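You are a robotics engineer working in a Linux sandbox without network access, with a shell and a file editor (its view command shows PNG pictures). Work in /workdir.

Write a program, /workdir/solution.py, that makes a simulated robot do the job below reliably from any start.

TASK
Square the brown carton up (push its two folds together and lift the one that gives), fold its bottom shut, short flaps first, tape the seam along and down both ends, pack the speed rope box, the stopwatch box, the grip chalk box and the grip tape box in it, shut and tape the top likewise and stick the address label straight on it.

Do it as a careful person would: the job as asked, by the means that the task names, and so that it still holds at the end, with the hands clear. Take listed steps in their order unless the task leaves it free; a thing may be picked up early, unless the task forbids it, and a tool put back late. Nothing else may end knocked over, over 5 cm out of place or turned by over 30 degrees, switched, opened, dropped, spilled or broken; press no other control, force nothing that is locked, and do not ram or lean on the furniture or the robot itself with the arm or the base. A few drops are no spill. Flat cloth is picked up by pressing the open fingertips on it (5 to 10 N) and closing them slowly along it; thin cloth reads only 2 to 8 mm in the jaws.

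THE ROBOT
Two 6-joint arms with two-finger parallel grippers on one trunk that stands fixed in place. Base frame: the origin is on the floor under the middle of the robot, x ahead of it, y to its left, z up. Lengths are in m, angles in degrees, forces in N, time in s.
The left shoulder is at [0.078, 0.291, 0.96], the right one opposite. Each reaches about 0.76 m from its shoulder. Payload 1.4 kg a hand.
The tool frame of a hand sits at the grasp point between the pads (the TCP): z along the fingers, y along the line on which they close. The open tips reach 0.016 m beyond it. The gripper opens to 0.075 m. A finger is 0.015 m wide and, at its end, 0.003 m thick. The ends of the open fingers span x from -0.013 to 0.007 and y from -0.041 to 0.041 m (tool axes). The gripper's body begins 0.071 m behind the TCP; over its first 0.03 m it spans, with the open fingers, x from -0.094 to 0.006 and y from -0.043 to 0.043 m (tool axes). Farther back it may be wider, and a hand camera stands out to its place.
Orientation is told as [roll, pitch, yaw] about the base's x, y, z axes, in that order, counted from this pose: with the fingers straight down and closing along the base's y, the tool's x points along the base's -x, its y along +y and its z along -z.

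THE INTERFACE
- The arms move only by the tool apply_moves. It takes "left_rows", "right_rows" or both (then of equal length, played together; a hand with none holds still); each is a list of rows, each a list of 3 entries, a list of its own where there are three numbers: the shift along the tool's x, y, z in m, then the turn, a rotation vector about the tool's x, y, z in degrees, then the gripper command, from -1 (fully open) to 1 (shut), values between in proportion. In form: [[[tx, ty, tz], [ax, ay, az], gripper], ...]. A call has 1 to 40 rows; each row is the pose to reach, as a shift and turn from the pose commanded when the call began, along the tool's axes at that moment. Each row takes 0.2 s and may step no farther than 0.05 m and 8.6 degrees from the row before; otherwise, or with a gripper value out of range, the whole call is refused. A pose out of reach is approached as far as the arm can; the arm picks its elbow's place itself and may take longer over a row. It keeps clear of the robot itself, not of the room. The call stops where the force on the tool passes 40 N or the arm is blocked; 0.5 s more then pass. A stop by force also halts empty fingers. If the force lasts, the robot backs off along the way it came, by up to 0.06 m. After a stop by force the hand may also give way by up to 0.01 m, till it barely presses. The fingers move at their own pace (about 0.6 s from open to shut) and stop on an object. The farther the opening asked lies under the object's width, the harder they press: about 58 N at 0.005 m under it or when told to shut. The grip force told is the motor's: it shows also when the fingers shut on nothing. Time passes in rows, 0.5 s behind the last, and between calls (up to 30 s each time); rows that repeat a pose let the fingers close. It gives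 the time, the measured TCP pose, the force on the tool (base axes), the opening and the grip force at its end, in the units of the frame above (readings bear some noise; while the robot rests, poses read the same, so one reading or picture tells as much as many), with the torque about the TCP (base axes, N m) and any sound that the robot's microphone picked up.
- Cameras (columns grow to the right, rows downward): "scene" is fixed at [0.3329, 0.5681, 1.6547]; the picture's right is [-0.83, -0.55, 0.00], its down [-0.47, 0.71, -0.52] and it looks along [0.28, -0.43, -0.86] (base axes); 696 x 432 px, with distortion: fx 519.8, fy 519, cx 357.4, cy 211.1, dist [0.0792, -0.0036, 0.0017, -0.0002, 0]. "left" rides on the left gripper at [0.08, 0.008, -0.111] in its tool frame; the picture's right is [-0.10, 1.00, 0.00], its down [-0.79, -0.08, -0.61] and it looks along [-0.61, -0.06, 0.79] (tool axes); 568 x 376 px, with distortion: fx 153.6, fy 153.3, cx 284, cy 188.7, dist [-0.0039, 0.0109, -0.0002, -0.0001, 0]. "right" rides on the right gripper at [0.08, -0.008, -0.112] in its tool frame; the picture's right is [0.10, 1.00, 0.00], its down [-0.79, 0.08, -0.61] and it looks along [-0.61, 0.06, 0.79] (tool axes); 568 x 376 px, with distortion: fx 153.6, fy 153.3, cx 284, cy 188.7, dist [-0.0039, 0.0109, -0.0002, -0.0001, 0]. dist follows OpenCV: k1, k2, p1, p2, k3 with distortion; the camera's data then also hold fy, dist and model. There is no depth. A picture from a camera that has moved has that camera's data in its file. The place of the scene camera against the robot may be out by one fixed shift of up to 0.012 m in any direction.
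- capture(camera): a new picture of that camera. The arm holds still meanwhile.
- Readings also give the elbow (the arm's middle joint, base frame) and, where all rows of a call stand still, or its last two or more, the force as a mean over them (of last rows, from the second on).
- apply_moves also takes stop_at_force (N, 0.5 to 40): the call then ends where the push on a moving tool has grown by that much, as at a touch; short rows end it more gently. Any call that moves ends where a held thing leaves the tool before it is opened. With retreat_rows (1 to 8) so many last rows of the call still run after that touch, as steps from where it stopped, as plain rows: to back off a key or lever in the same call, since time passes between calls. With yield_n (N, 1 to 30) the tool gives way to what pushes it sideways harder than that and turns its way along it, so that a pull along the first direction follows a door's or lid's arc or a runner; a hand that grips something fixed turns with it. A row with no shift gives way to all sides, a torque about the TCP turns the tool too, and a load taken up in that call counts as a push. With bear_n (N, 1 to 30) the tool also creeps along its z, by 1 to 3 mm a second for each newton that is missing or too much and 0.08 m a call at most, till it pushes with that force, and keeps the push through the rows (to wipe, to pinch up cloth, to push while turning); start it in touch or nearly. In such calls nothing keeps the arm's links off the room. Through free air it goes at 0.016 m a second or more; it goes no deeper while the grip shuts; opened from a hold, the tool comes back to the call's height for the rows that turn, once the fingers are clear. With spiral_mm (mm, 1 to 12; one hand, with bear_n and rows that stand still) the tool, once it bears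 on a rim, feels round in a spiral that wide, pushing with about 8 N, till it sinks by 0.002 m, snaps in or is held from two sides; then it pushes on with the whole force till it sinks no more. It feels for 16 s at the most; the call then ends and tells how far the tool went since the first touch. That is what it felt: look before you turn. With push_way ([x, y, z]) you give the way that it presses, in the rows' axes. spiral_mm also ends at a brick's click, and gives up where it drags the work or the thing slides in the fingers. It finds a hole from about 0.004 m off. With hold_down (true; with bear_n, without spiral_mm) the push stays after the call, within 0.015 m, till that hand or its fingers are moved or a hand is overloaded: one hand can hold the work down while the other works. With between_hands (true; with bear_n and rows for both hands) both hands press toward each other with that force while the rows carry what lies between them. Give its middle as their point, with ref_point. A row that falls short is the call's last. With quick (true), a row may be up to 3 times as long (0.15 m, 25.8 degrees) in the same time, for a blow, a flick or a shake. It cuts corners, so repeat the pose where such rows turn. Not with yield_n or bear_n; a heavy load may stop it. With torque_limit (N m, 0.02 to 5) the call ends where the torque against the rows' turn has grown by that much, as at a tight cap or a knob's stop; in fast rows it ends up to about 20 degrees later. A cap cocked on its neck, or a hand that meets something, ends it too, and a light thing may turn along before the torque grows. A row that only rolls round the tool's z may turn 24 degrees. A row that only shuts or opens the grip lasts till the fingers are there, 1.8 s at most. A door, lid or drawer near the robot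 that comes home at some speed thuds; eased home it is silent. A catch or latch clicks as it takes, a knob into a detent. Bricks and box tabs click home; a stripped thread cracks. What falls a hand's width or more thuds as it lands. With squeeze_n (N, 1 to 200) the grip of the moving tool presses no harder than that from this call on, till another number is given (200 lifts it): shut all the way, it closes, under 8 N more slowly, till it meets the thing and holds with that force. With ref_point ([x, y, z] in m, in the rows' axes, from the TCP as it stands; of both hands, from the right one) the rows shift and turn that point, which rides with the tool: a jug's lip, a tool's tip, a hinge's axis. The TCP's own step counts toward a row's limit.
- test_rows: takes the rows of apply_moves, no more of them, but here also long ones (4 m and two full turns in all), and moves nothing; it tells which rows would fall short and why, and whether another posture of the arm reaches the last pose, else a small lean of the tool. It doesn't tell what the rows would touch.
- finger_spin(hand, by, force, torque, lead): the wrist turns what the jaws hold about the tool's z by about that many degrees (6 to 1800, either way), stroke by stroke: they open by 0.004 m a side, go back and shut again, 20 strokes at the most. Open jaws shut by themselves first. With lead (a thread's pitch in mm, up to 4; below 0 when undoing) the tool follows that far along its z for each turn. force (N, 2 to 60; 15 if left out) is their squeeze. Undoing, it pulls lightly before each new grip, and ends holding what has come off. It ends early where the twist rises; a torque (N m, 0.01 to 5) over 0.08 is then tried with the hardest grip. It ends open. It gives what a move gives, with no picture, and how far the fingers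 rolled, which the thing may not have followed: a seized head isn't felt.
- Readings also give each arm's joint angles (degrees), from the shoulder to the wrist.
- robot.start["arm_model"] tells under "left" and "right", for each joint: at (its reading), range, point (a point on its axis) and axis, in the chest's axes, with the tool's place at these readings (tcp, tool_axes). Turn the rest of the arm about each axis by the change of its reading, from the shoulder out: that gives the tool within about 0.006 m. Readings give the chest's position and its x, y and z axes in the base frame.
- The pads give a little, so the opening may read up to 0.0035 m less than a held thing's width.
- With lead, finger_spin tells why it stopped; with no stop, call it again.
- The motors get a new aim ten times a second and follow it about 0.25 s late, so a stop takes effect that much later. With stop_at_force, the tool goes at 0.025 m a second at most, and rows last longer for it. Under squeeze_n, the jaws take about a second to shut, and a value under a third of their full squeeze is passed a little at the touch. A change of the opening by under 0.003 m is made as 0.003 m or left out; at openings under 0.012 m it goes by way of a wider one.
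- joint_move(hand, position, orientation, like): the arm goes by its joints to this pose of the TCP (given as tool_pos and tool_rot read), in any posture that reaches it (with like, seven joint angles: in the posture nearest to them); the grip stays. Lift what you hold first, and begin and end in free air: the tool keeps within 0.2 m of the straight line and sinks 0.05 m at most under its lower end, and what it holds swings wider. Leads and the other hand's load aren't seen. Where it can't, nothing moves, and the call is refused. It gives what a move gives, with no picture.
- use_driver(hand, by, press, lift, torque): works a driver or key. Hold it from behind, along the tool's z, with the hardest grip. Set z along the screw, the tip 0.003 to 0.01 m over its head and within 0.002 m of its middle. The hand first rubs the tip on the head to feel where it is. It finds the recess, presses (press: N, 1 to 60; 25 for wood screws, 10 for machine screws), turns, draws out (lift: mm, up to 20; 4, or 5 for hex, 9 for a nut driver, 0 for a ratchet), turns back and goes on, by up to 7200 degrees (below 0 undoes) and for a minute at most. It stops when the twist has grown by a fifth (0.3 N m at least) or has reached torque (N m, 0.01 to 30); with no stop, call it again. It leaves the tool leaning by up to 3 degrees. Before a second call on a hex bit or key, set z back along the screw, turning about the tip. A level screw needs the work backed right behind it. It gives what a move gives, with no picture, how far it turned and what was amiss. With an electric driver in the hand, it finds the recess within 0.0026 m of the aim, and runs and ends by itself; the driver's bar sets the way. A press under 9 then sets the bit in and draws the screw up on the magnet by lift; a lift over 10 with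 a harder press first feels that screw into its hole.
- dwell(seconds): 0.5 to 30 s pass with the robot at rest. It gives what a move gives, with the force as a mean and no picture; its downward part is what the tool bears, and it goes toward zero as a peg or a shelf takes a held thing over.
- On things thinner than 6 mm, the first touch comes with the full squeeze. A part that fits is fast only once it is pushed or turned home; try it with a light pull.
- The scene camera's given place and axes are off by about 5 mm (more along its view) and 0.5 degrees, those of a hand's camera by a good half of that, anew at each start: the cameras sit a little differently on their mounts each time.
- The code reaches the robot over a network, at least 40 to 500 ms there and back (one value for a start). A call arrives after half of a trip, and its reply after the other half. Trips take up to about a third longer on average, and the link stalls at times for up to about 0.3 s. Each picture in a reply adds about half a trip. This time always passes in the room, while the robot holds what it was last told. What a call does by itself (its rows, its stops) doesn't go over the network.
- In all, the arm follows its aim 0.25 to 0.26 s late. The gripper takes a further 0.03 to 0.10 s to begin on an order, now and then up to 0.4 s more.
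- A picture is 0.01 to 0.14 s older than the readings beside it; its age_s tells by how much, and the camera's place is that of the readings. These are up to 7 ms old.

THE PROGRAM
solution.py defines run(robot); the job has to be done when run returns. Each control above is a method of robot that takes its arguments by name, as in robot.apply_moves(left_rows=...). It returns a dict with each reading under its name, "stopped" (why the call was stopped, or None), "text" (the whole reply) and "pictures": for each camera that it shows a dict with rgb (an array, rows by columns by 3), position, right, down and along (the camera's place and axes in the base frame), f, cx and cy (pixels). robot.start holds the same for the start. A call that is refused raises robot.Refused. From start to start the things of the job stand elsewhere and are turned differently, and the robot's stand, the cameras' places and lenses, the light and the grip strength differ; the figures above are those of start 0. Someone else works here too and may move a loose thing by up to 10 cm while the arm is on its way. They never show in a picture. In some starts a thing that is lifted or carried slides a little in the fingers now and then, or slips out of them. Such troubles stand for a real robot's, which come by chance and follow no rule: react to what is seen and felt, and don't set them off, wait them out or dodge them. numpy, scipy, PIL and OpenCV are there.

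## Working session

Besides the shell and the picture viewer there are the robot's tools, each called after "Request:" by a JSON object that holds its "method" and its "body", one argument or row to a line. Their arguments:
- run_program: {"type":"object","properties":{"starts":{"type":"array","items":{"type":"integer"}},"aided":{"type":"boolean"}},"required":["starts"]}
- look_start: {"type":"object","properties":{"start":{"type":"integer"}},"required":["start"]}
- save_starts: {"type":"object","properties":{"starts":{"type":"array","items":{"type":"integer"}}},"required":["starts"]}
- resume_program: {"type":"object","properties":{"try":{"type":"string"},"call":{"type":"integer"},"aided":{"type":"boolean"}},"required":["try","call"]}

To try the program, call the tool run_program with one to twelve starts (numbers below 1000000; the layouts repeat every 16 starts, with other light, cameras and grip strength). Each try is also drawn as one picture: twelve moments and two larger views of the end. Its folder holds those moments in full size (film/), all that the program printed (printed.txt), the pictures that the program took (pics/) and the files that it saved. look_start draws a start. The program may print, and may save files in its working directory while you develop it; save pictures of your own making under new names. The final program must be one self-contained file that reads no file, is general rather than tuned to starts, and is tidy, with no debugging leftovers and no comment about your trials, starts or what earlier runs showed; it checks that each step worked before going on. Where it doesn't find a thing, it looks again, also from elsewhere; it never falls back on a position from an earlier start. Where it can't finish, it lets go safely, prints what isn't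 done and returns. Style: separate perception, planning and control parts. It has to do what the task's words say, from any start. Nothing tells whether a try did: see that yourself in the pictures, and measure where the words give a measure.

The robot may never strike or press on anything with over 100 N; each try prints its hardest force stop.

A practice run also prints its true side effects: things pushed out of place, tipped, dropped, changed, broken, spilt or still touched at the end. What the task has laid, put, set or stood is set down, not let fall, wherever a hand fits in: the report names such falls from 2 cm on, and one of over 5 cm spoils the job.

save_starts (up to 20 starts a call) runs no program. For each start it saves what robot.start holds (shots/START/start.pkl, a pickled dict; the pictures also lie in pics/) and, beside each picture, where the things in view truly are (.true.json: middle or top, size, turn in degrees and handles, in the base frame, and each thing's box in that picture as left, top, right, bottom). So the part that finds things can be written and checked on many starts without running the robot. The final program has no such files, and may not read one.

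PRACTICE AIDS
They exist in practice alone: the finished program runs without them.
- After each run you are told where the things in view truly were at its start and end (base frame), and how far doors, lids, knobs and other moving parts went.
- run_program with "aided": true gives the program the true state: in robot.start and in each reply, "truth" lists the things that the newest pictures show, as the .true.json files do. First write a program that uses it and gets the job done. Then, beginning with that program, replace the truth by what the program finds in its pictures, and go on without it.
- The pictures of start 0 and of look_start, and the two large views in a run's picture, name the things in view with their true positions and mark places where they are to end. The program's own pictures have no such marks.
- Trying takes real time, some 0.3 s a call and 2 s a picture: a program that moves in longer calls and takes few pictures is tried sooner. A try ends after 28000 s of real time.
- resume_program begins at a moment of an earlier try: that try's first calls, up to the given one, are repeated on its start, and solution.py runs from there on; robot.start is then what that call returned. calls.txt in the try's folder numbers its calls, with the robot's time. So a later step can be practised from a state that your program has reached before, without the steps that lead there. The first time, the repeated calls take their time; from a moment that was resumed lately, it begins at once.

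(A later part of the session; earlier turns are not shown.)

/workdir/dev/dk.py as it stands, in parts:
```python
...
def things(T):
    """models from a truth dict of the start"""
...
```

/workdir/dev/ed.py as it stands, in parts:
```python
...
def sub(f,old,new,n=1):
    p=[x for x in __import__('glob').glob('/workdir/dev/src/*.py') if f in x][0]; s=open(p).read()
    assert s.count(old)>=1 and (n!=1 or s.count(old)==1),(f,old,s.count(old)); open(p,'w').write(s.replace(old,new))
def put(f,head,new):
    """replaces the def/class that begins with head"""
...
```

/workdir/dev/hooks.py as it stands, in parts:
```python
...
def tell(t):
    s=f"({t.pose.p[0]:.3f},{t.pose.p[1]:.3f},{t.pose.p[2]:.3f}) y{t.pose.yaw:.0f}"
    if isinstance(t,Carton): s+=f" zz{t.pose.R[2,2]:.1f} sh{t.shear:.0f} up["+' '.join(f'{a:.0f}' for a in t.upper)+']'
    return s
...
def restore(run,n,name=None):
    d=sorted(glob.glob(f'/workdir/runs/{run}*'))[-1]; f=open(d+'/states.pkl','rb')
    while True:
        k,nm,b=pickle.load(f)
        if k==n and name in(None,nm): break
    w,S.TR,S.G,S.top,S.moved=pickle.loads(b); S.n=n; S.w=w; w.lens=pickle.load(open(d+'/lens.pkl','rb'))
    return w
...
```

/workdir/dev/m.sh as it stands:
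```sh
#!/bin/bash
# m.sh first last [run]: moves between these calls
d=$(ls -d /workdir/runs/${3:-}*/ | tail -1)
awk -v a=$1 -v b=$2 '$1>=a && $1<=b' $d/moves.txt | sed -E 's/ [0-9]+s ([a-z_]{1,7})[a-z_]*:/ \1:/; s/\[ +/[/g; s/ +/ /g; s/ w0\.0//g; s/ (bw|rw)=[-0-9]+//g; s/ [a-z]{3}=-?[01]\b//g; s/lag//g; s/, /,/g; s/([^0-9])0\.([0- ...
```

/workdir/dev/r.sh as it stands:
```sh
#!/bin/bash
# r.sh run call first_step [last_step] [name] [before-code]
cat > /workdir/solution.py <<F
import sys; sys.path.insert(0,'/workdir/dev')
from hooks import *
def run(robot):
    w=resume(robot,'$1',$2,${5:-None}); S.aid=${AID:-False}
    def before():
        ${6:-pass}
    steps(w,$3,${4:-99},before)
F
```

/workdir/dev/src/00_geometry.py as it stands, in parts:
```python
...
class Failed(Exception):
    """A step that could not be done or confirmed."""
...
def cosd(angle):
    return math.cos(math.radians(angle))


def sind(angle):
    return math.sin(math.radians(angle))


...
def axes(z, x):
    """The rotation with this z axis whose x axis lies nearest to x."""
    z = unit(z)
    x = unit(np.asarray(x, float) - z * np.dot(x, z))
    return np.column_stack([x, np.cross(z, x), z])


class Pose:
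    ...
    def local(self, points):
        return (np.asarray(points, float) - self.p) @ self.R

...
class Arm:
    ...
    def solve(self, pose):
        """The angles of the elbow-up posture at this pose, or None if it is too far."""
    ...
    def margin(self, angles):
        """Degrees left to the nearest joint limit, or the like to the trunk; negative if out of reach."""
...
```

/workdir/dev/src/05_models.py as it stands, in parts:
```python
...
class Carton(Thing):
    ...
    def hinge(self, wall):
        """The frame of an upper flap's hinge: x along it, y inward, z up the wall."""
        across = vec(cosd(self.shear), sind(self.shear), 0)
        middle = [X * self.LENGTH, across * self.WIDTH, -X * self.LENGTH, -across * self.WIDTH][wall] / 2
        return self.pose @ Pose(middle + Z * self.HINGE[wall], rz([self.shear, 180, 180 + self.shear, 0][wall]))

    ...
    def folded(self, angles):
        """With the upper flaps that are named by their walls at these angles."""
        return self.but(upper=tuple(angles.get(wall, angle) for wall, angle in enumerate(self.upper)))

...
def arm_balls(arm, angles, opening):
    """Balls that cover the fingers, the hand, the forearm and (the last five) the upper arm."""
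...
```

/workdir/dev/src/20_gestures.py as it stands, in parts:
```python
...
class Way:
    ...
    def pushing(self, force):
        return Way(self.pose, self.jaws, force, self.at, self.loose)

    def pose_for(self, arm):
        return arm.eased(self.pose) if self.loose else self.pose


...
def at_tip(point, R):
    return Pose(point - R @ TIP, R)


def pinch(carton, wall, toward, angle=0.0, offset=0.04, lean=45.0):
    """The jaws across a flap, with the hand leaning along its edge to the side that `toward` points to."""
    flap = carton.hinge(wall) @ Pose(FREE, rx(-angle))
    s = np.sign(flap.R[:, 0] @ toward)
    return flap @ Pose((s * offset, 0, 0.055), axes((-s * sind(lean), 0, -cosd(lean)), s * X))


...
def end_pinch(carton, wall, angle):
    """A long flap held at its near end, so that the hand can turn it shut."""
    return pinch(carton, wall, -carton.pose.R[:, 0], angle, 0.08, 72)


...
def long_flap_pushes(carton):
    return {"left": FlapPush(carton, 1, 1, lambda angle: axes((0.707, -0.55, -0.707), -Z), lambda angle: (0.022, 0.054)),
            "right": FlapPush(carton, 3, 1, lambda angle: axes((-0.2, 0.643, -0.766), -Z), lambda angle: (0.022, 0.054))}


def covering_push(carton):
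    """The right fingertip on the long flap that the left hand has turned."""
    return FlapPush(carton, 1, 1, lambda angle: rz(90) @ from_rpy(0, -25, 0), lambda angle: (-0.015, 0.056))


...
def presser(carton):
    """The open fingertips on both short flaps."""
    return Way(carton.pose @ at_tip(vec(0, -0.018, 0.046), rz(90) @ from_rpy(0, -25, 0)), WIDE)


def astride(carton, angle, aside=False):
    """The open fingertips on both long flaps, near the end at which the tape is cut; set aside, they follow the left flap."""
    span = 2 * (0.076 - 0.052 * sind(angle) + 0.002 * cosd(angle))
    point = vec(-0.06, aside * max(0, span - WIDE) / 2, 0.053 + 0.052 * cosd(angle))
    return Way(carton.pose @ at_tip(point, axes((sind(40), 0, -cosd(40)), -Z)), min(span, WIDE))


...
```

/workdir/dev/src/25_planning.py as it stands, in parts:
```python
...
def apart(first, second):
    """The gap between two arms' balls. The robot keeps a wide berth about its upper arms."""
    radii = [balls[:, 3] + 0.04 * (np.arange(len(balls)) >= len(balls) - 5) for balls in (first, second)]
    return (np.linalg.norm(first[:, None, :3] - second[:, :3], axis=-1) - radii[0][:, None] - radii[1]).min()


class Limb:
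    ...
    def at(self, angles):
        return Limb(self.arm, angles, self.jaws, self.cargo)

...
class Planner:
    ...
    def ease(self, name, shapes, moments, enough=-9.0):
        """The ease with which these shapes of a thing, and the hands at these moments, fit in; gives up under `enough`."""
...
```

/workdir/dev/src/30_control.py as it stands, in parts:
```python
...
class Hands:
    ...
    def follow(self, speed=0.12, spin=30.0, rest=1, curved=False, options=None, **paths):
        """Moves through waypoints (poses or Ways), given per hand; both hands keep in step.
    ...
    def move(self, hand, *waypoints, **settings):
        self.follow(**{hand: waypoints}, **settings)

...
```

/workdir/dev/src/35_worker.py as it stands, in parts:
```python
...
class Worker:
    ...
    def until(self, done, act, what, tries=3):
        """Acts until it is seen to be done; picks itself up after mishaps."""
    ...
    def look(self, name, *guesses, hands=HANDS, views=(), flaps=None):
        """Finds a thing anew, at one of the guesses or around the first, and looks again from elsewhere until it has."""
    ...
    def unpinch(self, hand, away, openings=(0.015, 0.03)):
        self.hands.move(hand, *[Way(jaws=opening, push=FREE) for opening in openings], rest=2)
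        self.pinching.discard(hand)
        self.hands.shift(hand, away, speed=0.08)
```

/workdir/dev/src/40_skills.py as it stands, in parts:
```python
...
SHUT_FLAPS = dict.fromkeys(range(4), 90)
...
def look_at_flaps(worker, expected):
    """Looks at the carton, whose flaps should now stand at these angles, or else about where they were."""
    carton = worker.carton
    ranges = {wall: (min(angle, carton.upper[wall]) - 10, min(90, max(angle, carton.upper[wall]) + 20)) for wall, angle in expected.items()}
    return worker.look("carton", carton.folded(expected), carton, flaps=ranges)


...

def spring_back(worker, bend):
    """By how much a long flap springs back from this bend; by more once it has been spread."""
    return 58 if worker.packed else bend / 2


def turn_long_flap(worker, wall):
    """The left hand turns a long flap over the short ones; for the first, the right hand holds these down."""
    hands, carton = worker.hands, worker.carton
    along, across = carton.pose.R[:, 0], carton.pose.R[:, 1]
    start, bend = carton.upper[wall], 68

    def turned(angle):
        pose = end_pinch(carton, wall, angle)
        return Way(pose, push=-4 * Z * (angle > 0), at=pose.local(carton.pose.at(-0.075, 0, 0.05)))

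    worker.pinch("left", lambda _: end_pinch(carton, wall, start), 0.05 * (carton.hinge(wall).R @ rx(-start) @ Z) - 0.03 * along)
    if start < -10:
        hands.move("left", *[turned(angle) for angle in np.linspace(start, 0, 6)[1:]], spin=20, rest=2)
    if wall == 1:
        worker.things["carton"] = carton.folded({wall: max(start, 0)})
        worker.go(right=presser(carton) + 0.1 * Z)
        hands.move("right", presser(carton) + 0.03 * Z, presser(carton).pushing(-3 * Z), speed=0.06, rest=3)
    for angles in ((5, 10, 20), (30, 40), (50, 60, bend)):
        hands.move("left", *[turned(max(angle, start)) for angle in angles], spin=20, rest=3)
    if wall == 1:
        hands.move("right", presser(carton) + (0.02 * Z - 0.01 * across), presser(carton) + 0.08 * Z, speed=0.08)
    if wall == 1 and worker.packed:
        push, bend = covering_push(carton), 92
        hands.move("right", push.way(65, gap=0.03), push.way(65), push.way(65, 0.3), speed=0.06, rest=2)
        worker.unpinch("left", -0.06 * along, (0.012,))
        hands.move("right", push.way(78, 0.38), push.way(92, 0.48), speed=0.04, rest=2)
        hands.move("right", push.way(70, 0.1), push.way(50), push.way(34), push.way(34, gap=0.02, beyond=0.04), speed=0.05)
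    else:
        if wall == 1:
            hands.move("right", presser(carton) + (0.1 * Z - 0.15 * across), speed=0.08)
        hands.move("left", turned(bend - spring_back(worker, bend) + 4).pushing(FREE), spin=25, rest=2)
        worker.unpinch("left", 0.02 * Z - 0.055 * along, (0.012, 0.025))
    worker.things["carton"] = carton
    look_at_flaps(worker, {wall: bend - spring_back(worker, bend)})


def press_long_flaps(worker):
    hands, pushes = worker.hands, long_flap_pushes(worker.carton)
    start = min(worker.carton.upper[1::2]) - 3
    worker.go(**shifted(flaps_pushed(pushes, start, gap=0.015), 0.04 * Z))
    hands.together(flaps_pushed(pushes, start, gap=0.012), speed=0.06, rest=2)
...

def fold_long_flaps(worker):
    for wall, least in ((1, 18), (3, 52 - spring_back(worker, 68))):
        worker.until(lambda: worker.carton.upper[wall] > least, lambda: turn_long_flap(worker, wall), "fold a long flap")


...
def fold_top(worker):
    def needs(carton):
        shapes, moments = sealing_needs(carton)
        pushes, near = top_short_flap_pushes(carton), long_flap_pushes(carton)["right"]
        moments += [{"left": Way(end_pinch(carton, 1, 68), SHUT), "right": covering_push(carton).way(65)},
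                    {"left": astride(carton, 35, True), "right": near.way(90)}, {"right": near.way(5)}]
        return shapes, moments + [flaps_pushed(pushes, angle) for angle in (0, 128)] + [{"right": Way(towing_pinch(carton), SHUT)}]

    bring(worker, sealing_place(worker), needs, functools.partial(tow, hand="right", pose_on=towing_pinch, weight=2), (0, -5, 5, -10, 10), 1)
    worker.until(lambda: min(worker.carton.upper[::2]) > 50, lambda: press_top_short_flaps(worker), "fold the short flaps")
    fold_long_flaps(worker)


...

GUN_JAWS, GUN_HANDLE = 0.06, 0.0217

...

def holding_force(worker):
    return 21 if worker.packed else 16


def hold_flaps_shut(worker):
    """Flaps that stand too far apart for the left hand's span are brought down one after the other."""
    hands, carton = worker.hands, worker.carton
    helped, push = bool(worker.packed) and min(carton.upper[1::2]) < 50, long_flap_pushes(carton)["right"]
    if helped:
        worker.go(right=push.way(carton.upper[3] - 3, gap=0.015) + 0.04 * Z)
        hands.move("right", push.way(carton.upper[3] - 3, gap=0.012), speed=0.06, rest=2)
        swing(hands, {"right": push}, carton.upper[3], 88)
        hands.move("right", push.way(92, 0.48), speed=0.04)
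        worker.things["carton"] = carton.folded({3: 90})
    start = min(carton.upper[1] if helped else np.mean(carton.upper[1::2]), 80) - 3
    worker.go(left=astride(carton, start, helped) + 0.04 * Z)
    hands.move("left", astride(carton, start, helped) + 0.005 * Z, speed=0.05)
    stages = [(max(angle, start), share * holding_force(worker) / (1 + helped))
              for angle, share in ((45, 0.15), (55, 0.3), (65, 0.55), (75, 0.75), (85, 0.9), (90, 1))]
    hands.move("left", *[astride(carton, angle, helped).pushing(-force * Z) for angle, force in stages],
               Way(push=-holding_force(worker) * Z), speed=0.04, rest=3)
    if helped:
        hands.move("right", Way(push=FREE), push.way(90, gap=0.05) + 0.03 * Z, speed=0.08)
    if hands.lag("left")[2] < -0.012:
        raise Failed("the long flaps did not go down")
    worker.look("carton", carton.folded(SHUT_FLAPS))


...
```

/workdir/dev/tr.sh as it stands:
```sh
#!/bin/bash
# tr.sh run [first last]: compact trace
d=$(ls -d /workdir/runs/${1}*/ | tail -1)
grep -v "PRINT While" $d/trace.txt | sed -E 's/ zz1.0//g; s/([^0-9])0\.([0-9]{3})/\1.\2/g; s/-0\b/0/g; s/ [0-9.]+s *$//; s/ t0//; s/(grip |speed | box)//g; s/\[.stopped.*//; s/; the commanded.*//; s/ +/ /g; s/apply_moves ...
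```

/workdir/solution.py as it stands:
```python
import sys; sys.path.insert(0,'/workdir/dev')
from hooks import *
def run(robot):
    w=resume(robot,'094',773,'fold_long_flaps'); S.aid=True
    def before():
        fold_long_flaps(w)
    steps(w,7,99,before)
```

```bash
cd /workdir/dev; cat ed.py; cat > e1.py <<'E'
from ed import *
put('40','def spring_back','''def turned_flap(carton, wall, angle):
    pose = end_pinch(carton, wall, angle)
    return Way(pose, push=-4 * Z * (angle > 0), at=pose.local(carton.pose.at(-0.075, 0, 0.05)))
''')
put('40','def turn_long_flap','''def turn_long_flap(worker, wall):
    """The left hand turns a long flap over the short ones and keeps hold of it; for the first, the right hand holds these down."""
    hands, carton, start = worker.hands, worker.carton, worker.carton.upper[wall]
    outward = carton.hinge(wall).R @ rx(-start) @ Z
    worker.pinch("left", lambda _: end_pinch(carton, wall, start), 0.05 * outward - 0.03 * carton.pose.R[:, 0])
    if start < -10:
        hands.move("left", *[turned_flap(carton, wall, angle) for angle in np.linspace(start, 0, 6)[1:]], spin=20, rest=2)
    if wall == 1:
        worker.things["carton"] = carton.folded({wall: max(start, 0)})
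        worker.go(right=presser(carton) + 0.1 * Z)
        hands.move("right", presser(carton) + 0.03 * Z, presser(carton).pushing(-3 * Z), speed=0.06, rest=3)
    for angles in ((5, 10, 20), (30, 40), (50, 60, 68)):
        hands.move("left", *[turned_flap(carton, wall, max(angle, start)) for angle in angles], spin=20, rest=3)
    if wall == 1:
        hands.move("right", presser(carton) + (0.02 * Z - 0.01 * carton.pose.R[:, 1]), presser(carton) + 0.08 * Z, speed=0.08)
    worker.things["carton"] = carton.folded({wall: 68})


def crease_long_flap(worker, wall):
    """Let go, a long flap springs back by half of its greatest bend."""
    hands, carton = worker.hands, worker.carton
    turn_long_flap(worker, wall)
    if wall == 1:
        hands.move("right", presser(carton) + (0.1 * Z - 0.15 * carton.pose.R[:, 1]), speed=0.08)
    hands.move("left", turned_flap(carton, wall, 38).pushing(FREE), spin=25, rest=2)
    worker.unpinch("left", 0.02 * Z - 0.055 * carton.pose.R[:, 0], (0.012, 0.025))
    worker.things["carton"] = carton
    look_at_flaps(worker, {wall: 34})


def take_over_flap(worker, push):
    """The right fingertip takes a long flap over from the left hand and presses it shut."""
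    worker.hands.move("right", push.way(64, gap=0.03), push.way(64), push.way(64, 0.18), speed=0.06, rest=2)
    worker.unpinch("left", -0.06 * worker.carton.pose.R[:, 0], (0.012,))
    worker.hands.move("right", push.way(78, 0.33), push.way(92, 0.48), speed=0.04, rest=2)


def crease_spread_flap(worker):
    """A flap that has been spread springs back so far that it has to be shut all the way, to keep the short flaps down."""
    carton, push = worker.carton, covering_push(worker.carton)
    turn_long_flap(worker, 1)
    take_over_flap(worker, push)
    worker.hands.move("right", push.way(70, 0.1), push.way(50), push.way(30), push.way(30, gap=0.02, beyond=0.04), speed=0.05)
    worker.things["carton"] = carton
    look_at_flaps(worker, {1: 28})
''')
put('40','def fold_long_flaps','')
sub('40','''    fold_long_flaps(worker)
    worker.until(lambda: min(worker.carton.upper[1::2]) > 41''','''    for wall in (1, 3):
        worker.until(lambda: worker.carton.upper[wall] > 18, lambda: crease_long_flap(worker, wall), "fold a long flap")
    worker.until(lambda: min(worker.carton.upper[1::2]) > 41''')
sub('40','''"fold the short flaps")
    fold_long_flaps(worker)''','''"fold the short flaps")
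    worker.until(lambda: worker.carton.upper[1] > 18, lambda: crease_spread_flap(worker), "fold a long flap")''')
sub('40','''                    {"left": astride(carton, 35, True), "right": near.way(90)}, {"right": near.way(5)}]''','''                    {"left": Way(end_pinch(carton, 3, 68), SHUT), "right": near.way(65)},
                    {"left": astride(carton, 25, True), "right": near.way(90)}]''')
put('40','def hold_flaps_shut','''def bring_flaps_together(worker):
    """Flaps that stand too far apart for the left hand's span are brought down one after the other."""
    hands, carton = worker.hands, worker.carton
    start, push = carton.upper[1] - 3, long_flap_pushes(carton)["right"]
    turn_long_flap(worker, 3)
    worker.go(right=push.way(64, gap=0.05))
    take_over_flap(worker, push)
    worker.things["carton"] = carton.folded({3: 90})
    worker.go(left=astride(carton, start, True) + (0.04 * Z + 0.01 * carton.pose.R[:, 1]))
    hands.move("left", astride(carton, start, True) + 0.008 * carton.pose.R[:, 1], speed=0.05)
    hands.move("left", *[astride(carton, angle, True, 7.0 * (angle - start) / (90 - start)) for angle in np.linspace(start, 90, 8)],
               speed=0.04, rest=2)
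    hands.follow(left=[Way(push=-holding_force(worker) * Z)], right=[Way(push=FREE)], rest=2)
    hands.move("right", push.way(90, gap=0.05) + 0.03 * Z, speed=0.08)


def press_flaps_together(worker):
    hands, carton = worker.hands, worker.carton
    start = min(np.mean(carton.upper[1::2]), 80) - 3
    worker.go(left=astride(carton, start) + 0.04 * Z)
    hands.move("left", astride(carton, start) + 0.005 * Z, speed=0.05)
    stages = ((45, 0.15), (55, 0.3), (65, 0.55), (75, 0.75), (85, 0.9), (90, 1))
    hands.move("left", *[astride(carton, max(angle, start)).pushing(-share * holding_force(worker) * Z) for angle, share in stages],
               speed=0.04, rest=3)


def hold_flaps_shut(worker):
    (press_flaps_together if min(worker.carton.upper[1::2]) > 40 else bring_flaps_together)(worker)
    if worker.hands.lag("left")[2] < -0.012:
        raise Failed("the long flaps did not go down")
    worker.look("carton", worker.carton.folded(SHUT_FLAPS))
''')
put('20','def astride','''def astride(carton, angle, aside=False, force=0.0):
    """The open fingertips on both long flaps, near the end at which the tape is cut; set aside, they follow the left flap and push it."""
    span = 2 * (0.076 - 0.052 * sind(angle) + 0.002 * cosd(angle))
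    point = vec(-0.06, aside * max(0, span - WIDE) / 2, 0.053 + 0.052 * cosd(angle))
    pose = at_tip(point, axes((sind(40), 0, -cosd(40)), -Z))
    return Way(carton.pose @ pose, min(span, WIDE), -force * carton.pose.R @ vec(0, cosd(angle), sind(angle)),
               pose.local(point + aside * min(span, WIDE) / 2 * Y))
''')
E
python e1.py; grep -n "spring_back" src/* hooks.py | cut -c1-80; cat src/25_planning.py
```

```text
"""helpers for editing the sources"""
import re
def sub(f,old,new,n=1):
    p=[x for x in __import__('glob').glob('/workdir/dev/src/*.py') if f in x][0]; s=open(p).read()
    assert s.count(old)>=1 and (n!=1 or s.count(old)==1),(f,old,s.count(old)); open(p,'w').write(s.replace(old,new))
def put(f,head,new):
    """replaces the def/class that begins with head"""
    p=[x for x in __import__('glob').glob('/workdir/dev/src/*.py') if f in x][0]; s=open(p).read()
    ms=list(re.finditer(r'^( *)'+re.escape(head),s,re.M)); assert len(ms)==1,(head,len(ms)); m=ms[0]; ind=len(m.group(1))
    e=re.compile(r'\n+ {0,%d}[^ \n]'%ind).search(s,m.end()); end=e.start() if e else len(s.rstrip('\n'))
    start=m.start()
    if not new.strip(): start=len(s[:start].rstrip('\n'))
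    open(p,'w').write(s[:start]+new.strip('\n')+s[end:])
hooks.py:141:QUIET={'spring_back','holding_force','mat_front','mat_right','glide


# =====================================================================================
# Planning: places, grasps, viewpoints and routes
# =====================================================================================

HOME, PARK, HIGH = vec(5, 10, 85, 65, 90, 0), vec(-15, 10, 85, 65, 90, 0), vec(0, 5, 70, 60, 90, 0)
LOOKOUTS = [vec(*posture) for posture in itertools.product((-15, 0, 15, 30), (-10, 12, 35), (65, 85, 105), (25, 55, 80), (60, 90, 120), (0,))]
SIDE_ZONE = Block(Pose((0.5, -0.855, TABLE)), (1.0, 0.4, 0.15))
NOTHING = np.zeros((0, 4))


def clearance(balls, obstacles):
    return (obstacles.distances(balls[:, :3]) - balls[:, 3]).min(initial=1.0)


def apart(first, second):
    """The gap between two arms' balls. The robot keeps a wide berth about its upper arms."""
    radii = [balls[:, 3] + 0.04 * (np.arange(len(balls)) >= len(balls) - 5) for balls in (first, second)]
    return (np.linalg.norm(first[:, None, :3] - second[:, :3], axis=-1) - radii[0][:, None] - radii[1]).min()


class Limb:
    """An arm as it stands, with its jaws' opening and the balls, in the tool's frame, of what it carries."""

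    def __init__(self, arm, angles, jaws, cargo=NOTHING):
        self.arm, self.angles, self.jaws, self.cargo = arm, angles, jaws, cargo

    def at(self, angles):
        return Limb(self.arm, angles, self.jaws, self.cargo)

    def balls(self):
        return np.vstack([placed(self.cargo, self.arm.tool(self.angles)), arm_balls(self.arm, self.angles, self.jaws)])

    def ways_off(self):
        """Postures above this one."""
        tool = self.arm.tool(self.angles)
        shifts = (0.05 * Z, 0.12 * Z, 0.04 * Z - 0.06 * tool.R[:, 2])
        postures = [self.arm.solve(self.arm.eased(tool + shift)) for shift in shifts]
        return [posture for posture in postures if self.arm.margin(posture) > 0]


class Planner:
    """Plans among the things as they were last seen. An ease of 1 is comfortable, one of 0 only just possible."""

    def __init__(self, arms, things):
        self.arms, self.things = arms, things

    def others(self, *names):
        return [thing for name, thing in self.things.items() if thing and name not in names + ("mat",)]

    def obstacles(self, *without):
        return Blocks([SIDE_ZONE] + hulls(self.others(*without)))

    def table(self):
        return Blocks([Block(self.things["mat"].pose @ Pose((0.5 - MAT_SIZE[0] / 2, 0, -0.1)), (1, 2, 0.2))])

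    def overhang(self, thing):
        """What it counts against a place that the thing stands out over the table's front edge, or the carton over the mat."""
        local = self.things["mat"].pose.local(thing.footing())[:, :2]
        off_table, off_mat = (-local[:, 0] - MAT_SIZE[0] / 2).max(), (abs(local) - MAT_SIZE[:2] / 2).max()
        return max(0, off_table - 0.03) / 0.03 + np.clip(off_mat - 0.03, 0, 0.05) / 0.25 * isinstance(thing, Carton)

    def ease(self, name, shapes, moments, enough=-9.0):
        """The ease with which these shapes of a thing, and the hands at these moments, fit in; gives up under `enough`."""
        obstacles, table = self.obstacles(name), self.table()
        worst = min([1.0] + [clearance(thing_balls(shape), obstacles) / 0.012 for shape in shapes])
        for moment in moments:
            bodies = []
            for hand, way in moment.items():
                arm = self.arms[hand]
                pose = arm.eased(way.pose, 8) if way.loose else way.pose
                angles = arm.solve(pose)
                worst = min(worst, arm.margin(angles) / 8, 1 - pose.gap(way.pose)[1] / 40)
                if worst < enough or angles is None:
                    return worst
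                bodies.append(arm_balls(arm, angles, WIDE if way.jaws is None else way.jaws))
                worst = min(worst, clearance(bodies[-1], obstacles) / 0.012, clearance(bodies[-1][2 * len(FINGER_BALLS):], table) / 0.012)
            if len(bodies) == 2:
                worst = min(worst, apart(*bodies) / 0.012)
        return worst

    def merit(self, name, thing, needs, enough=-9.0):
        """How good the thing's place is for needs(thing), which gives shapes and moments."""
        overhang = self.overhang(thing)
        return -9.0 if 1 - overhang < enough else self.ease(name, *needs(thing), enough + overhang) - overhang

    def station(self, name, wish, needs, turns=(0,), reach=0.12):
        """The thing at the best place near the wished one."""
        steps = np.arange(-reach, reach + 1e-6, 0.015)
        best, best_score = wish, -9.0
        for cost, *change in sorted((math.hypot(x, y) / 0.3 + abs(turn) / 70, x, y, turn) for x in steps for y in steps for turn in turns):
            if 1 - cost < best_score:
                break
            score = self.merit(name, wish.varied(*change), needs, best_score + cost) - cost
            if score > best_score:
                best, best_score = wish.varied(*change), score
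        return best

    def glide(self, name, thing, goal, *hindrances, detours=True):
        """Poses by which a thing slides to its goal without touching the others, and the clearance that it keeps."""
        obstacles = Blocks([SIDE_ZONE] + hulls(self.others(name) + list(hindrances)))
        balls = placed(thing_balls(thing), thing.pose.inverse())
        wanted = min(0.012, *(clearance(placed(balls, pose), obstacles) - 0.002 for pose in (thing.pose, goal.pose)))

        def room(path):
            poses = [a.blend(b, t) for a, b in zip([thing.pose] + path, path) for t in np.linspace(0.1, 1, 10)]
            return min(wanted, *(clearance(placed(balls, pose), obstacles) for pose in poses))

        bends = sorted(itertools.product((-0.1, -0.05, 0, 0.05), (-0.1, -0.05, 0, 0.05, 0.1), (0.1, 0.5, 0.9)), key=lambda d: math.hypot(*d[:2]))
        halfway = (thing.pose.p + goal.pose.p) / 2
        path = [goal.pose]
        if detours and room(path) < wanted:
            path = max([path] + [[Pose(halfway + (x, y, 0), thing.pose.blend(goal.pose, t).R), goal.pose] for x, y, t in bends], key=room)
        return path, room(path)

    def box_holds(self, name):
        """The ways to take hold of a box where it lies, best first: score, hand and grasp."""
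        box, holds = self.things[name], []
        for cost, grasp, opening in box_holds(box):
            if holds and 1 - cost < holds[0][0] - 0.4:
                break
            for hand in HANDS:
                way = Way(box.pose @ grasp, opening)
                score = self.ease(name, [], [{hand: way}], enough=0.2)
                if score > 0.2:
                    holds = sorted(holds + [(score - cost, hand, Way(grasp, opening))], key=lambda hold: -hold[0])
        return holds

    def drag(self, name, spot):
        """The hand, its touch and the goal for drawing a box toward a spot; None if there is no way."""
        box, mat = self.things[name], self.things["mat"]
        step = [] if box.on_the_mat() else [mat.but(pose=mat.pose + 0.015 * Z)]

        def worth(there, cost, hand, touch):
            return self.ease(name, [], [{hand: Way(there.pose @ touch, SHUT)}], enough=-1) - cost

        def far(there):
            return np.linalg.norm(there.pose.p - spot.pose.p)

        touches = [(cost, hand, touch) for hand, arm in self.arms.items() for cost, touch in box_drags(arm, box)
                   if arm.reaches(box.pose @ touch) > 1]
        touches = sorted(touches, key=lambda touch: -worth(box, *touch))[:12]
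        goals = [box.varied(length * cosd(way), length * sind(way), 0) for way in range(0, 360, 15) for length in (0.02, 0.04, 0.07, 0.1)]
        for goal in sorted(goals, key=far):
            if not touches or far(goal) > far(box) - 0.008:
                return None
            path, room = self.glide(name, box, goal, *step, detours=False)
            if room > min(0.002, self.glide(name, box, box, *step, detours=False)[1] - 0.001):
                best = max(touches, key=lambda touch: min(worth(box, *touch), worth(goal, *touch)))
                if worth(goal, *best) > min(worth(box, *touches[0]), -0.6) - 0.3 > -2.2:
                    return *best[1:], goal

    def route(self, limb, goal, other):
        """The postures by which an arm gets to its goal, and by how much it keeps more than the wanted clearance."""
        obstacles, table, beside, arm = self.obstacles(), self.table(), other.balls(), limb.arm

        def room(angles):
            balls = limb.at(angles).balls()
            return min(clearance(balls, obstacles), clearance(balls, table), apart(balls, beside) + 0.005, (arm.margin(angles) + 3) / 100)

        ends = [(arm.tool(angles).p, room(angles) - 0.004) for angles in (limb.angles, goal)]

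        @functools.cache
        def slack(a, b):
            postures = np.linspace(nodes[a], nodes[b], 2 + int(abs(nodes[a] - nodes[b]).max() / 3))[1:]
            return min(room(q) - min(0.025, *(least + 0.1 * np.linalg.norm(arm.tool(q).p - p) for p, least in ends)) for q in postures)

        nodes, stages = [limb.angles, goal], []
        for postures in (limb.ways_off(), [HOME, PARK, HIGH], limb.at(goal).ways_off()):
            stages.append([()] + [(len(nodes) + k,) for k in range(len(postures))])
            nodes += postures
        paths = sorted(((0, *sum(vias, ()), 1) for vias in itertools.product(*stages)),
                       key=lambda path: sum(abs(nodes[a] - nodes[b]) @ (2, 2, 1.5, 1, 1, 0.5) + 5 for a, b in zip(path, path[1:])))
        best = None
        for path in paths:
            least = min(slack(a, b) for a, b in zip(path, path[1:]))
            if best is None or least > best[1]:
                best = [nodes[k] for k in path[1:]], least
            if least >= 0:
                break
        return best

    def routes(self, limbs, goals):
        """The hands' routes in the order in which they are best taken, and their least slack."""
        best = None
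        for order in itertools.permutations(goals):
            now, plan, least = dict(limbs), [], 1.0
            for hand in order:
                postures, slack = self.route(now[hand], goals[hand], now[OTHER[hand]])
                now[hand], least = now[hand].at(goals[hand]), min(least, slack)
                plan.append((hand, postures))
            if best is None or least > best[1]:
                best = plan, least
            if least >= 0:
                break
        return best

    def lookout(self, limb, other, lens, points, hiding, seen_from):
        """The posture that shows these points best, past the hiding blocks and from elsewhere than the places seen from."""
        arm, lens, beside, hiding = limb.arm, copy.copy(lens), other.balls(), Blocks(hiding)

        def worth(angles):
            lens.pose = arm.tool(angles) @ arm.mount
            rays = points - lens.pose.p
            distances = np.linalg.norm(rays, axis=1)
            rays, centres = rays / distances[:, None], beside[:, :3] - lens.pose.p
            along = rays @ centres.T
            behind_arm = ((centres ** 2).sum(1) - along ** 2 < beside[:, 3] ** 2) & (along > 0) & (along < distances[:, None])
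            seen = lens.shows(points) & ~behind_arm.any(1) & (hiding.hits(lens.pose.p, rays).min(0, initial=9) > distances)
            novelty = min([1.0] + [np.linalg.norm(lens.pose.p - place) / 0.2 for place in seen_from])
            return (seen * np.minimum(1, 0.25 / distances)).mean() * (0.2 + 0.8 * novelty) - abs(angles - limb.angles).max() / 600

        obstacles, table = self.obstacles(), self.table()
        for angles in sorted(LOOKOUTS + [limb.angles], key=worth, reverse=True):
            balls = limb.at(angles).balls()
            if angles is limb.angles or min(clearance(balls, obstacles), clearance(balls, table) - 0.03, apart(balls, beside),
                                            arm.margin(angles) / 200) > 0.04:
                return angles
```

```bash
cd /workdir/dev; export OMP_NUM_THREADS=1 OPENBLAS_NUM_THREADS=1; cat > q.py <<'E'
from hooks import *
w=restore('095',773); c=w.carton; P=w.planner
near=long_flap_pushes(c)['right']
for m in [{"left": Way(end_pinch(c, 3, 68), SHUT), "right": near.way(65)},{"left": Way(end_pinch(c, 3, 68), SHUT), "right": near.way(64,gap=0.05)},{"left": astride(c, 25, True), "right": near.way(90)},{"left": Way(end_pinch(c, 1, 68), SHUT), "right": covering_push(c).way(65)}]:
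    print(round(P.ease('carton',[],[m]),2),[ (h,np.round(P.arms[h].margin(P.arms[h].solve(x.pose_for(P.arms[h]))))) for h,x in m.items()], round(apart(*[arm_balls(P.arms[h],P.arms[h].solve(x.pose_for(P.arms[h])),0) for h,x in m.items()]),3))
print(tell(c), near.way(90).pose.at(TIP), c.pose.local(near.way(90).pose.at(TIP)))
E
python q.py; AID=True ./r.sh 095 773 6 "" ; cat ../solution.py
```

```text
1.0 [('left', np.float64(9.0)), ('right', np.float64(45.0))] 0.079
1.0 [('left', np.float64(9.0)), ('right', np.float64(37.0))] 0.099
1.0 [('left', np.float64(53.0)), ('right', np.float64(49.0))] 0.034
1.0 [('left', np.float64(16.0)), ('right', np.float64(32.0))] 0.071
(0.524,-0.085,0.772) y-28 zz1.0 sh90 up[68 -77 68 -62] [ 0.533 -0.115  0.826] [ 0.023 -0.022  0.054]
import sys; sys.path.insert(0,'/workdir/dev')
from hooks import *
def run(robot):
    w=resume(robot,'095',773,None); S.aid=True
    def before():
        pass
    steps(w,6,99,before)
```

Request:
{"method": "resume_program", "body": {
  "try": "095_start3",
  "call": 773,
  "aided": true
}}

```text
start 3: the program ran to its end; ended at 2194 s after 95 calls; force stops 0; side effects: none; picture: runs/096_start3/film.png
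truly, at the start (base frame, m): brown carton middle [0.482, -0.024, 0.724], turned -102.0 degrees; speed rope box middle [0.516, 0.324, 0.738], turned 65.0 degrees; brown carton inside top [0.441, -0.016, 0.8], turned -102.0 degrees; stopwatch box middle [0.387, 0.178, 0.735], turned 100.0 degrees; grip chalk box middle [0.701, -0.032, 0.738], turned -16.0 degrees; grip tape box middle [0.638, 0.22, 0.737], turned 117.0 degrees; address label middle [0.746, -0.263, 0.795], turned -77.0 degrees; brown carton back bottom flap middle [0.367, -0.153, 0.733], turned to 0.0 degrees (shut 90.0, open 0.0); brown carton left bottom flap middle [0.406, 0.017, 0.73], turned to 0.0 degrees (shut 90.0, open 0.0); brown carton back wall middle [0.451, -0.171, 0.733], turned to 178.0 degrees (shut 90.0, open 0.0); brown carton front bottom flap middle [0.397, -0.007, 0.724], turned to 0.0 degrees (shut 90.0, open 0.0); brown carton left wall middle [0.487, 0.0, 0.73], turned to 2.0 degrees (shut 90.0, open 0.0); brown carton back top flap middle [0.536, -0.189, 0.733], turned to 0.0 degrees (shut 90.0, open 0.0); brown carton left top flap middle [0.568, -0.016, 0.73], turned to 0.0 degrees (shut 90.0, open 0.0); brown carton front top flap middle [0.567, -0.042, 0.724], turned to 0.0 degrees (shut 90.0, open 0.0); red tape gun middle [0.51, -0.42, 0.749], turned 1.0 degrees
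truly, at the end (base frame, m): brown carton middle [0.477, -0.151, 0.772], turned 150.0 degrees; grip chalk box middle [0.559, -0.137, 0.747], turned -123.0 degrees; address label middle [0.746, -0.263, 0.795], turned -77.0 degrees; brown carton front top flap middle [0.489, -0.13, 0.849], turned to 39.6 degrees (shut 90.0, open 0.0); brown carton right top flap middle [0.46, -0.052, 0.819], turned to 85.8 degrees (shut 90.0, open 0.0); brown carton left top flap middle [0.57, -0.116, 0.819], turned to 85.9 degrees (shut 90.0, open 0.0); brown carton back top flap middle [0.542, -0.037, 0.851], turned to 36.5 degrees (shut 90.0, open 0.0); brown carton right wall middle [0.427, -0.033, 0.772], turned to 89.9 degrees (shut 90.0, open 0.0); brown carton left wall middle [0.603, -0.135, 0.772], turned to 89.9 degrees (shut 90.0, open 0.0); brown carton back wall middle [0.554, -0.018, 0.772], turned to 90.1 degrees (shut 90.0, open 0.0); red tape gun middle [0.465, -0.414, 0.749], turned 57.0 degrees; label feeder middle [0.785, -0.253, 0.757], turned -77.0 degrees; carton leaflet middle [0.871, 0.115, 0.853], turned -88.0 degrees
truly, parts that move: brown carton back bottom flap turns from 90 (shut) to 0 (open) degrees: 0 at the start, 0 to 0 on the way, 0 at the end; brown carton left bottom flap turns from 90 (shut) to 0 (open) degrees: 0 at the start, 0 to 89.7 on the way, 89.7 at the end; brown carton back wall turns from 90 (shut) to 0 (open) degrees: 178 at the start, 90.1 to 178 on the way, 90.1 at the end; brown carton front bottom flap turns from 90 (shut) to 0 (open) degrees: 0 at the start, 0 to 0 on the way, 0 at the end; brown carton left wall turns from 90 (shut) to 0 (open) degrees: 2 at the start, 2 to 89.9 on the way, 89.9 at the end; brown carton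 back top flap turns from 90 (shut) to 0 (open) degrees: 0 at the start, -76.9 to 90.3 on the way, 36.5 at the end; brown carton left top flap turns from 90 (shut) to 0 (open) degrees: 0 at the start, 0 to 96.5 on the way, 85.9 at the end; brown carton front top flap turns from 90 (shut) to 0 (open) degrees: 0 at the start, -62.2 to 90.3 on the way, 39.6 at the end
While trying to tape the seam: stopped in row 10 (left hand): the arm was blocked (hand on something outside); the commanded pose is now the measured one
While trying to tape the seam: stopped in row 10 (left hand): the arm was blocked (hand on something outside); the commanded pose is now the measured one
While trying to tape the seam: stopped in row 10 (left hand): the arm was blocked (hand on something outside); the commanded pose is now the measured one
STOPPED could not tape the seam
```

```bash
cd /workdir; dev/tr.sh 096 | head -20; dev/m.sh 783 822 096
```

```text
773 1910s fold_top
 773 1910s crease_spread_flap
 773 1910s turn_long_flap 1
 783 1952s take_over_flap
 ~792 carton 2v NOT FOUND 0.5s true (.520,-.087,.772) y-29 sh90 up[83 26 84 -62]
792 1980s tape_seam
 792 1980s lay_gun_ready
 793 1985s hold_flaps_shut
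 793 1985s bring_flaps_together
 793 1985s turn_long_flap 3
 801 2020s take_over_flap
 !! 809 apply_moves stopped in row 10 (left hand): the arm was blocked (hand on something outside)
 811 FAILED in bring_flaps_together: stopped in row 10 (left hand): the arm was blocked (hand on something outside)
 811 FAILED in hold_flaps_shut: stopped in row 10 (left hand): the arm was blocked (hand on something outside)
 811 2047s recover
 ~818 carton 2v NOT FOUND 0.6s true (.521,-.084,.772) y-30 sh90 up[86 36 86 40]
 818 2058s lay_gun_ready
 819 2065s hold_flaps_shut
 819 2065s bring_flaps_together
 819 2065s turn_long_flap 3
783 turn_lo:317 r [2 1 5] F[0 0 2] w74.7 | [.477,-.155,.772] y151 t90 btf=69 ftf=-62 ltf=88 lw=90 rtf=88
784 take_ov:335 r [5 2 9] F[0 -1 -3] | [.477,-.155,.772] y151 t90 btf=70 ftf=-62 ltf=88 lw=90 rtf=88
785 take_ov:336 l [3 3 1] F[2 0 -1] w12.0 | [.477,-.155,.772] y151 t90 btf=71 ftf=-62 ltf=88 lw=90 rtf=89
786 take_ov:336 l [-1 0 -1] F[0 0 0] w12.0 | [.477,-.155,.772] y151 t90 btf=72 ftf=-62 ltf=88 lw=90 rtf=89
787 take_ov:337 r [5 -3 0] F[1 0 -9] | [.477,-.155,.772] y151 t90 btf=90 ftf=-62 ltf=90 lw=90 rtf=90
788 crease_:345 r [2 3 10] F[-2 -1 5] | [.477,-.155,.772] y151 t90 btf=26 ftf=-62 ltf=83 lw=90 rtf=84
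789 look_at:235 l [0 3 1] F[-1 1 2] w12.0 | [.477,-.155,.772] y151 t90 btf=26 ftf=-62 ltf=83 lw=90 rtf=84
791 look_at:235 r [-1 -1 2] F[-1 0 1] | [.477,-.155,.772] y151 t90 btf=26 ftf=-62 ltf=83 lw=90 rtf=84
793 act:515 r [7 3 7] F[0 0 3] | [.477,-.155,.772] y151 t90 btf=26 ftf=-62 ltf=83 lw=90 rtf=84
794 turn_lo:307 l [6 6 1] F[2 0 -1] w49.8 | [.477,-.155,.772] y151 t90 btf=26 ftf=-62 ltf=83 lw=90 rtf=84
795 turn_lo:307 l [-1 2 -1] F[0 0 -1] w49.8 | [.477,-.155,.772] y151 t90 btf=26 ftf=-62 ltf=83 lw=90 rtf=84
796 turn_lo:307 l [0 1 3] F[-1 1 0] w3.0 | [.477,-.155,.772] y150 t90 btf=26 ftf=-62 ltf=83 lw=90 rtf=84
797 turn_lo:309 l [1 1 1] F[1 -1 -1] w3.0 | [.476,-.154,.772] y150 t90 btf=25 ftf=-2 ltf=83 lw=90 rtf=84
798 turn_lo:315 l [-2 0 1] F[-2 2 -2] w3.0 | [.477,-.154,.772] y150 t90 btf=25 ftf=20 ltf=83 lw=90 rtf=84
799 turn_lo:315 l [-1 -2 1] F[0 -1 -4] w3.0 | [.476,-.153,.772] y150 t90 btf=24 ftf=39 ltf=86 lw=90 rtf=86
800 turn_lo:315 l [-2 -2 1] F[0 -1 -4] w3.0 | [.477,-.152,.772] y150 t90 btf=24 ftf=67 ltf=88 lw=90 rtf=88
801 bring_f:458 r [1 -2 2] F[0 -1 2] | [.477,-.152,.772] y150 t90 btf=24 ftf=67 ltf=88 lw=90 rtf=88
802 take_ov:335 r [3 -2 7] F[0 0 0] | [.477,-.152,.772] y150 t90 btf=24 ftf=68 ltf=88 lw=90 rtf=88
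803 take_ov:336 l [-2 -2 -1] F[1 -2 -1] w12.0 | [.477,-.152,.772] y150 t90 btf=24 ftf=68 ltf=88 lw=90 rtf=88
804 take_ov:336 l [4 -4 24] F[0 0 -1] w12.0 | [.477,-.152,.772] y150 t90 btf=24 ftf=69 ltf=88 lw=90 rtf=88
805 take_ov:337 r [3 2 0] F[1 1 -10] | [.477,-.152,.772] y150 t90 btf=24 ftf=90 ltf=90 lw=90 rtf=90
806 bring_f:461 l [3 -1 0] F[1 -1 -1] w75.0 | [.477,-.152,.772] y150 t90 btf=24 ftf=90 ltf=90 lw=90 rtf=90
807 bring_f:462 l [-1 2 1] F[0 0 0] w75.0 | [.477,-.152,.772] y150 t90 btf=24 ftf=90 ltf=90 lw=90 rtf=90
808 bring_f:463 l [5 1 1] F[1 -1 -8] w49.8 | [.477,-.152,.772] y150 t90 btf=90 ftf=90 ltf=90 lw=90 rtf=90
809 bring_f:465 l [2 6 -6] F[1 0 -22] w49.8 r [0 1 0] F[0 0 -1] | [.477,-.152,.772] y150 t90 btf=90 ftf=89 ltf=90 lw=90 rtf=90
812 tape_se:524 l [0 0 0] F[0 0 0] w46.8 | [.477,-.152,.772] y150 t90 btf=89 ftf=89 ltf=90 lw=90 rtf=90
813 tape_se:524 l [0 2 0] F[0 0 0] w58.8 | [.477,-.152,.772] y150 t90 btf=89 ftf=88 ltf=90 lw=90 rtf=90
814 tape_se:524 l [1 -6 7] F[-1 0 1] w58.8 | [.477,-.152,.772] y150 t90 btf=36 ftf=88 ltf=90 lw=90 rtf=90
815 tape_se:524 r [-1 0 -1] F[0 0 -1] | [.477,-.152,.772] y150 t90 btf=36 ftf=88 ltf=90 lw=90 rtf=90
816 tape_se:524 r [2 2 4] F[0 0 1] | [.477,-.152,.772] y150 t90 btf=36 ftf=40 ltf=86 lw=90 rtf=86
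819 act:515 r [3 1 0] F[0 0 0] | [.477,-.152,.772] y150 t90 btf=36 ftf=40 ltf=86 lw=90 rtf=86
820 turn_lo:307 l [2 -2 5] F[2 -2 -1] w49.8 | [.477,-.152,.772] y150 t90 btf=36 ftf=40 ltf=86 lw=90 rtf=86
821 turn_lo:307 l [0 0 -1] F[1 -1 -1] w49.8 | [.477,-.152,.772] y150 t90 btf=36 ftf=40 ltf=86 lw=90 rtf=86
822 turn_lo:307 l [0 1 -1] F[-1 1 0] w2.7 | [.477,-.152,.772] y150 t90 btf=36 ftf=39 ltf=86 lw=90 rtf=86
```

```bash
cd /workdir/dev; cat > e1.py <<'E'
from ed import *
put('40','def holding_force','')
sub('40','holding_force(worker)','HOLDING_FORCE',9)
sub('40','GUN_JAWS, GUN_HANDLE = 0.06, 0.0217','GUN_JAWS, GUN_HANDLE, HOLDING_FORCE = 0.06, 0.0217, 16.5')
E
python e1.py
AID=True ./r.sh 096 792 7
```

```text
(no output)
```

Request:
{"method": "resume_program", "body": {
  "try": "096_start3",
  "call": 792,
  "aided": true
}}

```text
start 3: the program ran to its end; ended at 2195 s after 76 calls; force stops 0; side effects: none; picture: runs/097_start3/film.png
truly, at the start (base frame, m): brown carton middle [0.482, -0.024, 0.724], turned -102.0 degrees; speed rope box middle [0.516, 0.324, 0.738], turned 65.0 degrees; brown carton inside top [0.441, -0.016, 0.8], turned -102.0 degrees; stopwatch box middle [0.387, 0.178, 0.735], turned 100.0 degrees; grip chalk box middle [0.701, -0.032, 0.738], turned -16.0 degrees; grip tape box middle [0.638, 0.22, 0.737], turned 117.0 degrees; address label middle [0.746, -0.263, 0.795], turned -77.0 degrees; brown carton back bottom flap middle [0.367, -0.153, 0.733], turned to 0.0 degrees (shut 90.0, open 0.0); brown carton left bottom flap middle [0.406, 0.017, 0.73], turned to 0.0 degrees (shut 90.0, open 0.0); brown carton back wall middle [0.451, -0.171, 0.733], turned to 178.0 degrees (shut 90.0, open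 0.0); brown carton front bottom flap middle [0.397, -0.007, 0.724], turned to 0.0 degrees (shut 90.0, open 0.0); brown carton left wall middle [0.487, 0.0, 0.73], turned to 2.0 degrees (shut 90.0, open 0.0); brown carton back top flap middle [0.536, -0.189, 0.733], turned to 0.0 degrees (shut 90.0, open 0.0); brown carton left top flap middle [0.568, -0.016, 0.73], turned to 0.0 degrees (shut 90.0, open 0.0); brown carton front top flap middle [0.567, -0.042, 0.724], turned to 0.0 degrees (shut 90.0, open 0.0); red tape gun middle [0.51, -0.42, 0.749], turned 1.0 degrees
truly, at the end (base frame, m): brown carton middle [0.477, -0.15, 0.772], turned 150.0 degrees; grip chalk box middle [0.56, -0.136, 0.747], turned -123.0 degrees; address label middle [0.746, -0.263, 0.795], turned -77.0 degrees; brown carton front top flap middle [0.49, -0.129, 0.849], turned to 39.6 degrees (shut 90.0, open 0.0); brown carton right top flap middle [0.461, -0.052, 0.819], turned to 85.8 degrees (shut 90.0, open 0.0); brown carton left top flap middle [0.571, -0.115, 0.819], turned to 85.9 degrees (shut 90.0, open 0.0); brown carton back top flap middle [0.543, -0.037, 0.851], turned to 36.5 degrees (shut 90.0, open 0.0); brown carton right wall middle [0.428, -0.033, 0.772], turned to 89.9 degrees (shut 90.0, open 0.0); brown carton left wall middle [0.604, -0.134, 0.772], turned to 89.9 degrees (shut 90.0, open 0.0); brown carton back wall middle [0.554, -0.017, 0.772], turned to 90.1 degrees (shut 90.0, open 0.0); red tape gun middle [0.465, -0.414, 0.749], turned 57.0 degrees; label feeder middle [0.785, -0.253, 0.757], turned -77.0 degrees; carton leaflet middle [0.871, 0.115, 0.853], turned -88.0 degrees
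truly, parts that move: brown carton back bottom flap turns from 90 (shut) to 0 (open) degrees: 0 at the start, 0 to 0 on the way, 0 at the end; brown carton left bottom flap turns from 90 (shut) to 0 (open) degrees: 0 at the start, 0 to 89.7 on the way, 89.7 at the end; brown carton back wall turns from 90 (shut) to 0 (open) degrees: 178 at the start, 90.1 to 178 on the way, 90.1 at the end; brown carton front bottom flap turns from 90 (shut) to 0 (open) degrees: 0 at the start, 0 to 0 on the way, 0 at the end; brown carton left wall turns from 90 (shut) to 0 (open) degrees: 2 at the start, 2 to 89.9 on the way, 89.9 at the end; brown carton back top flap turns from 90 (shut) to 0 (open) degrees: 0 at the start, -76.9 to 90.3 on the way, 36.5 at the end; brown carton left top flap turns from 90 (shut) to 0 (open) degrees: 0 at the start, 0 to 96.5 on the way, 85.9 at the end; brown carton front top flap turns from 90 (shut) to 0 (open) degrees: 0 at the start, -62.6 to 90.3 on the way, 39.6 at the end
While trying to tape the seam: stopped in row 8 (left hand): the arm was blocked (hand on something outside); the commanded pose is now the measured one
While trying to tape the seam: stopped in row 8 (left hand): the arm was blocked (hand on something outside); the commanded pose is now the measured one
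While trying to tape the seam: stopped in row 8 (left hand): the arm was blocked (hand on something outside); the commanded pose is now the measured one
STOPPED could not tape the seam
```

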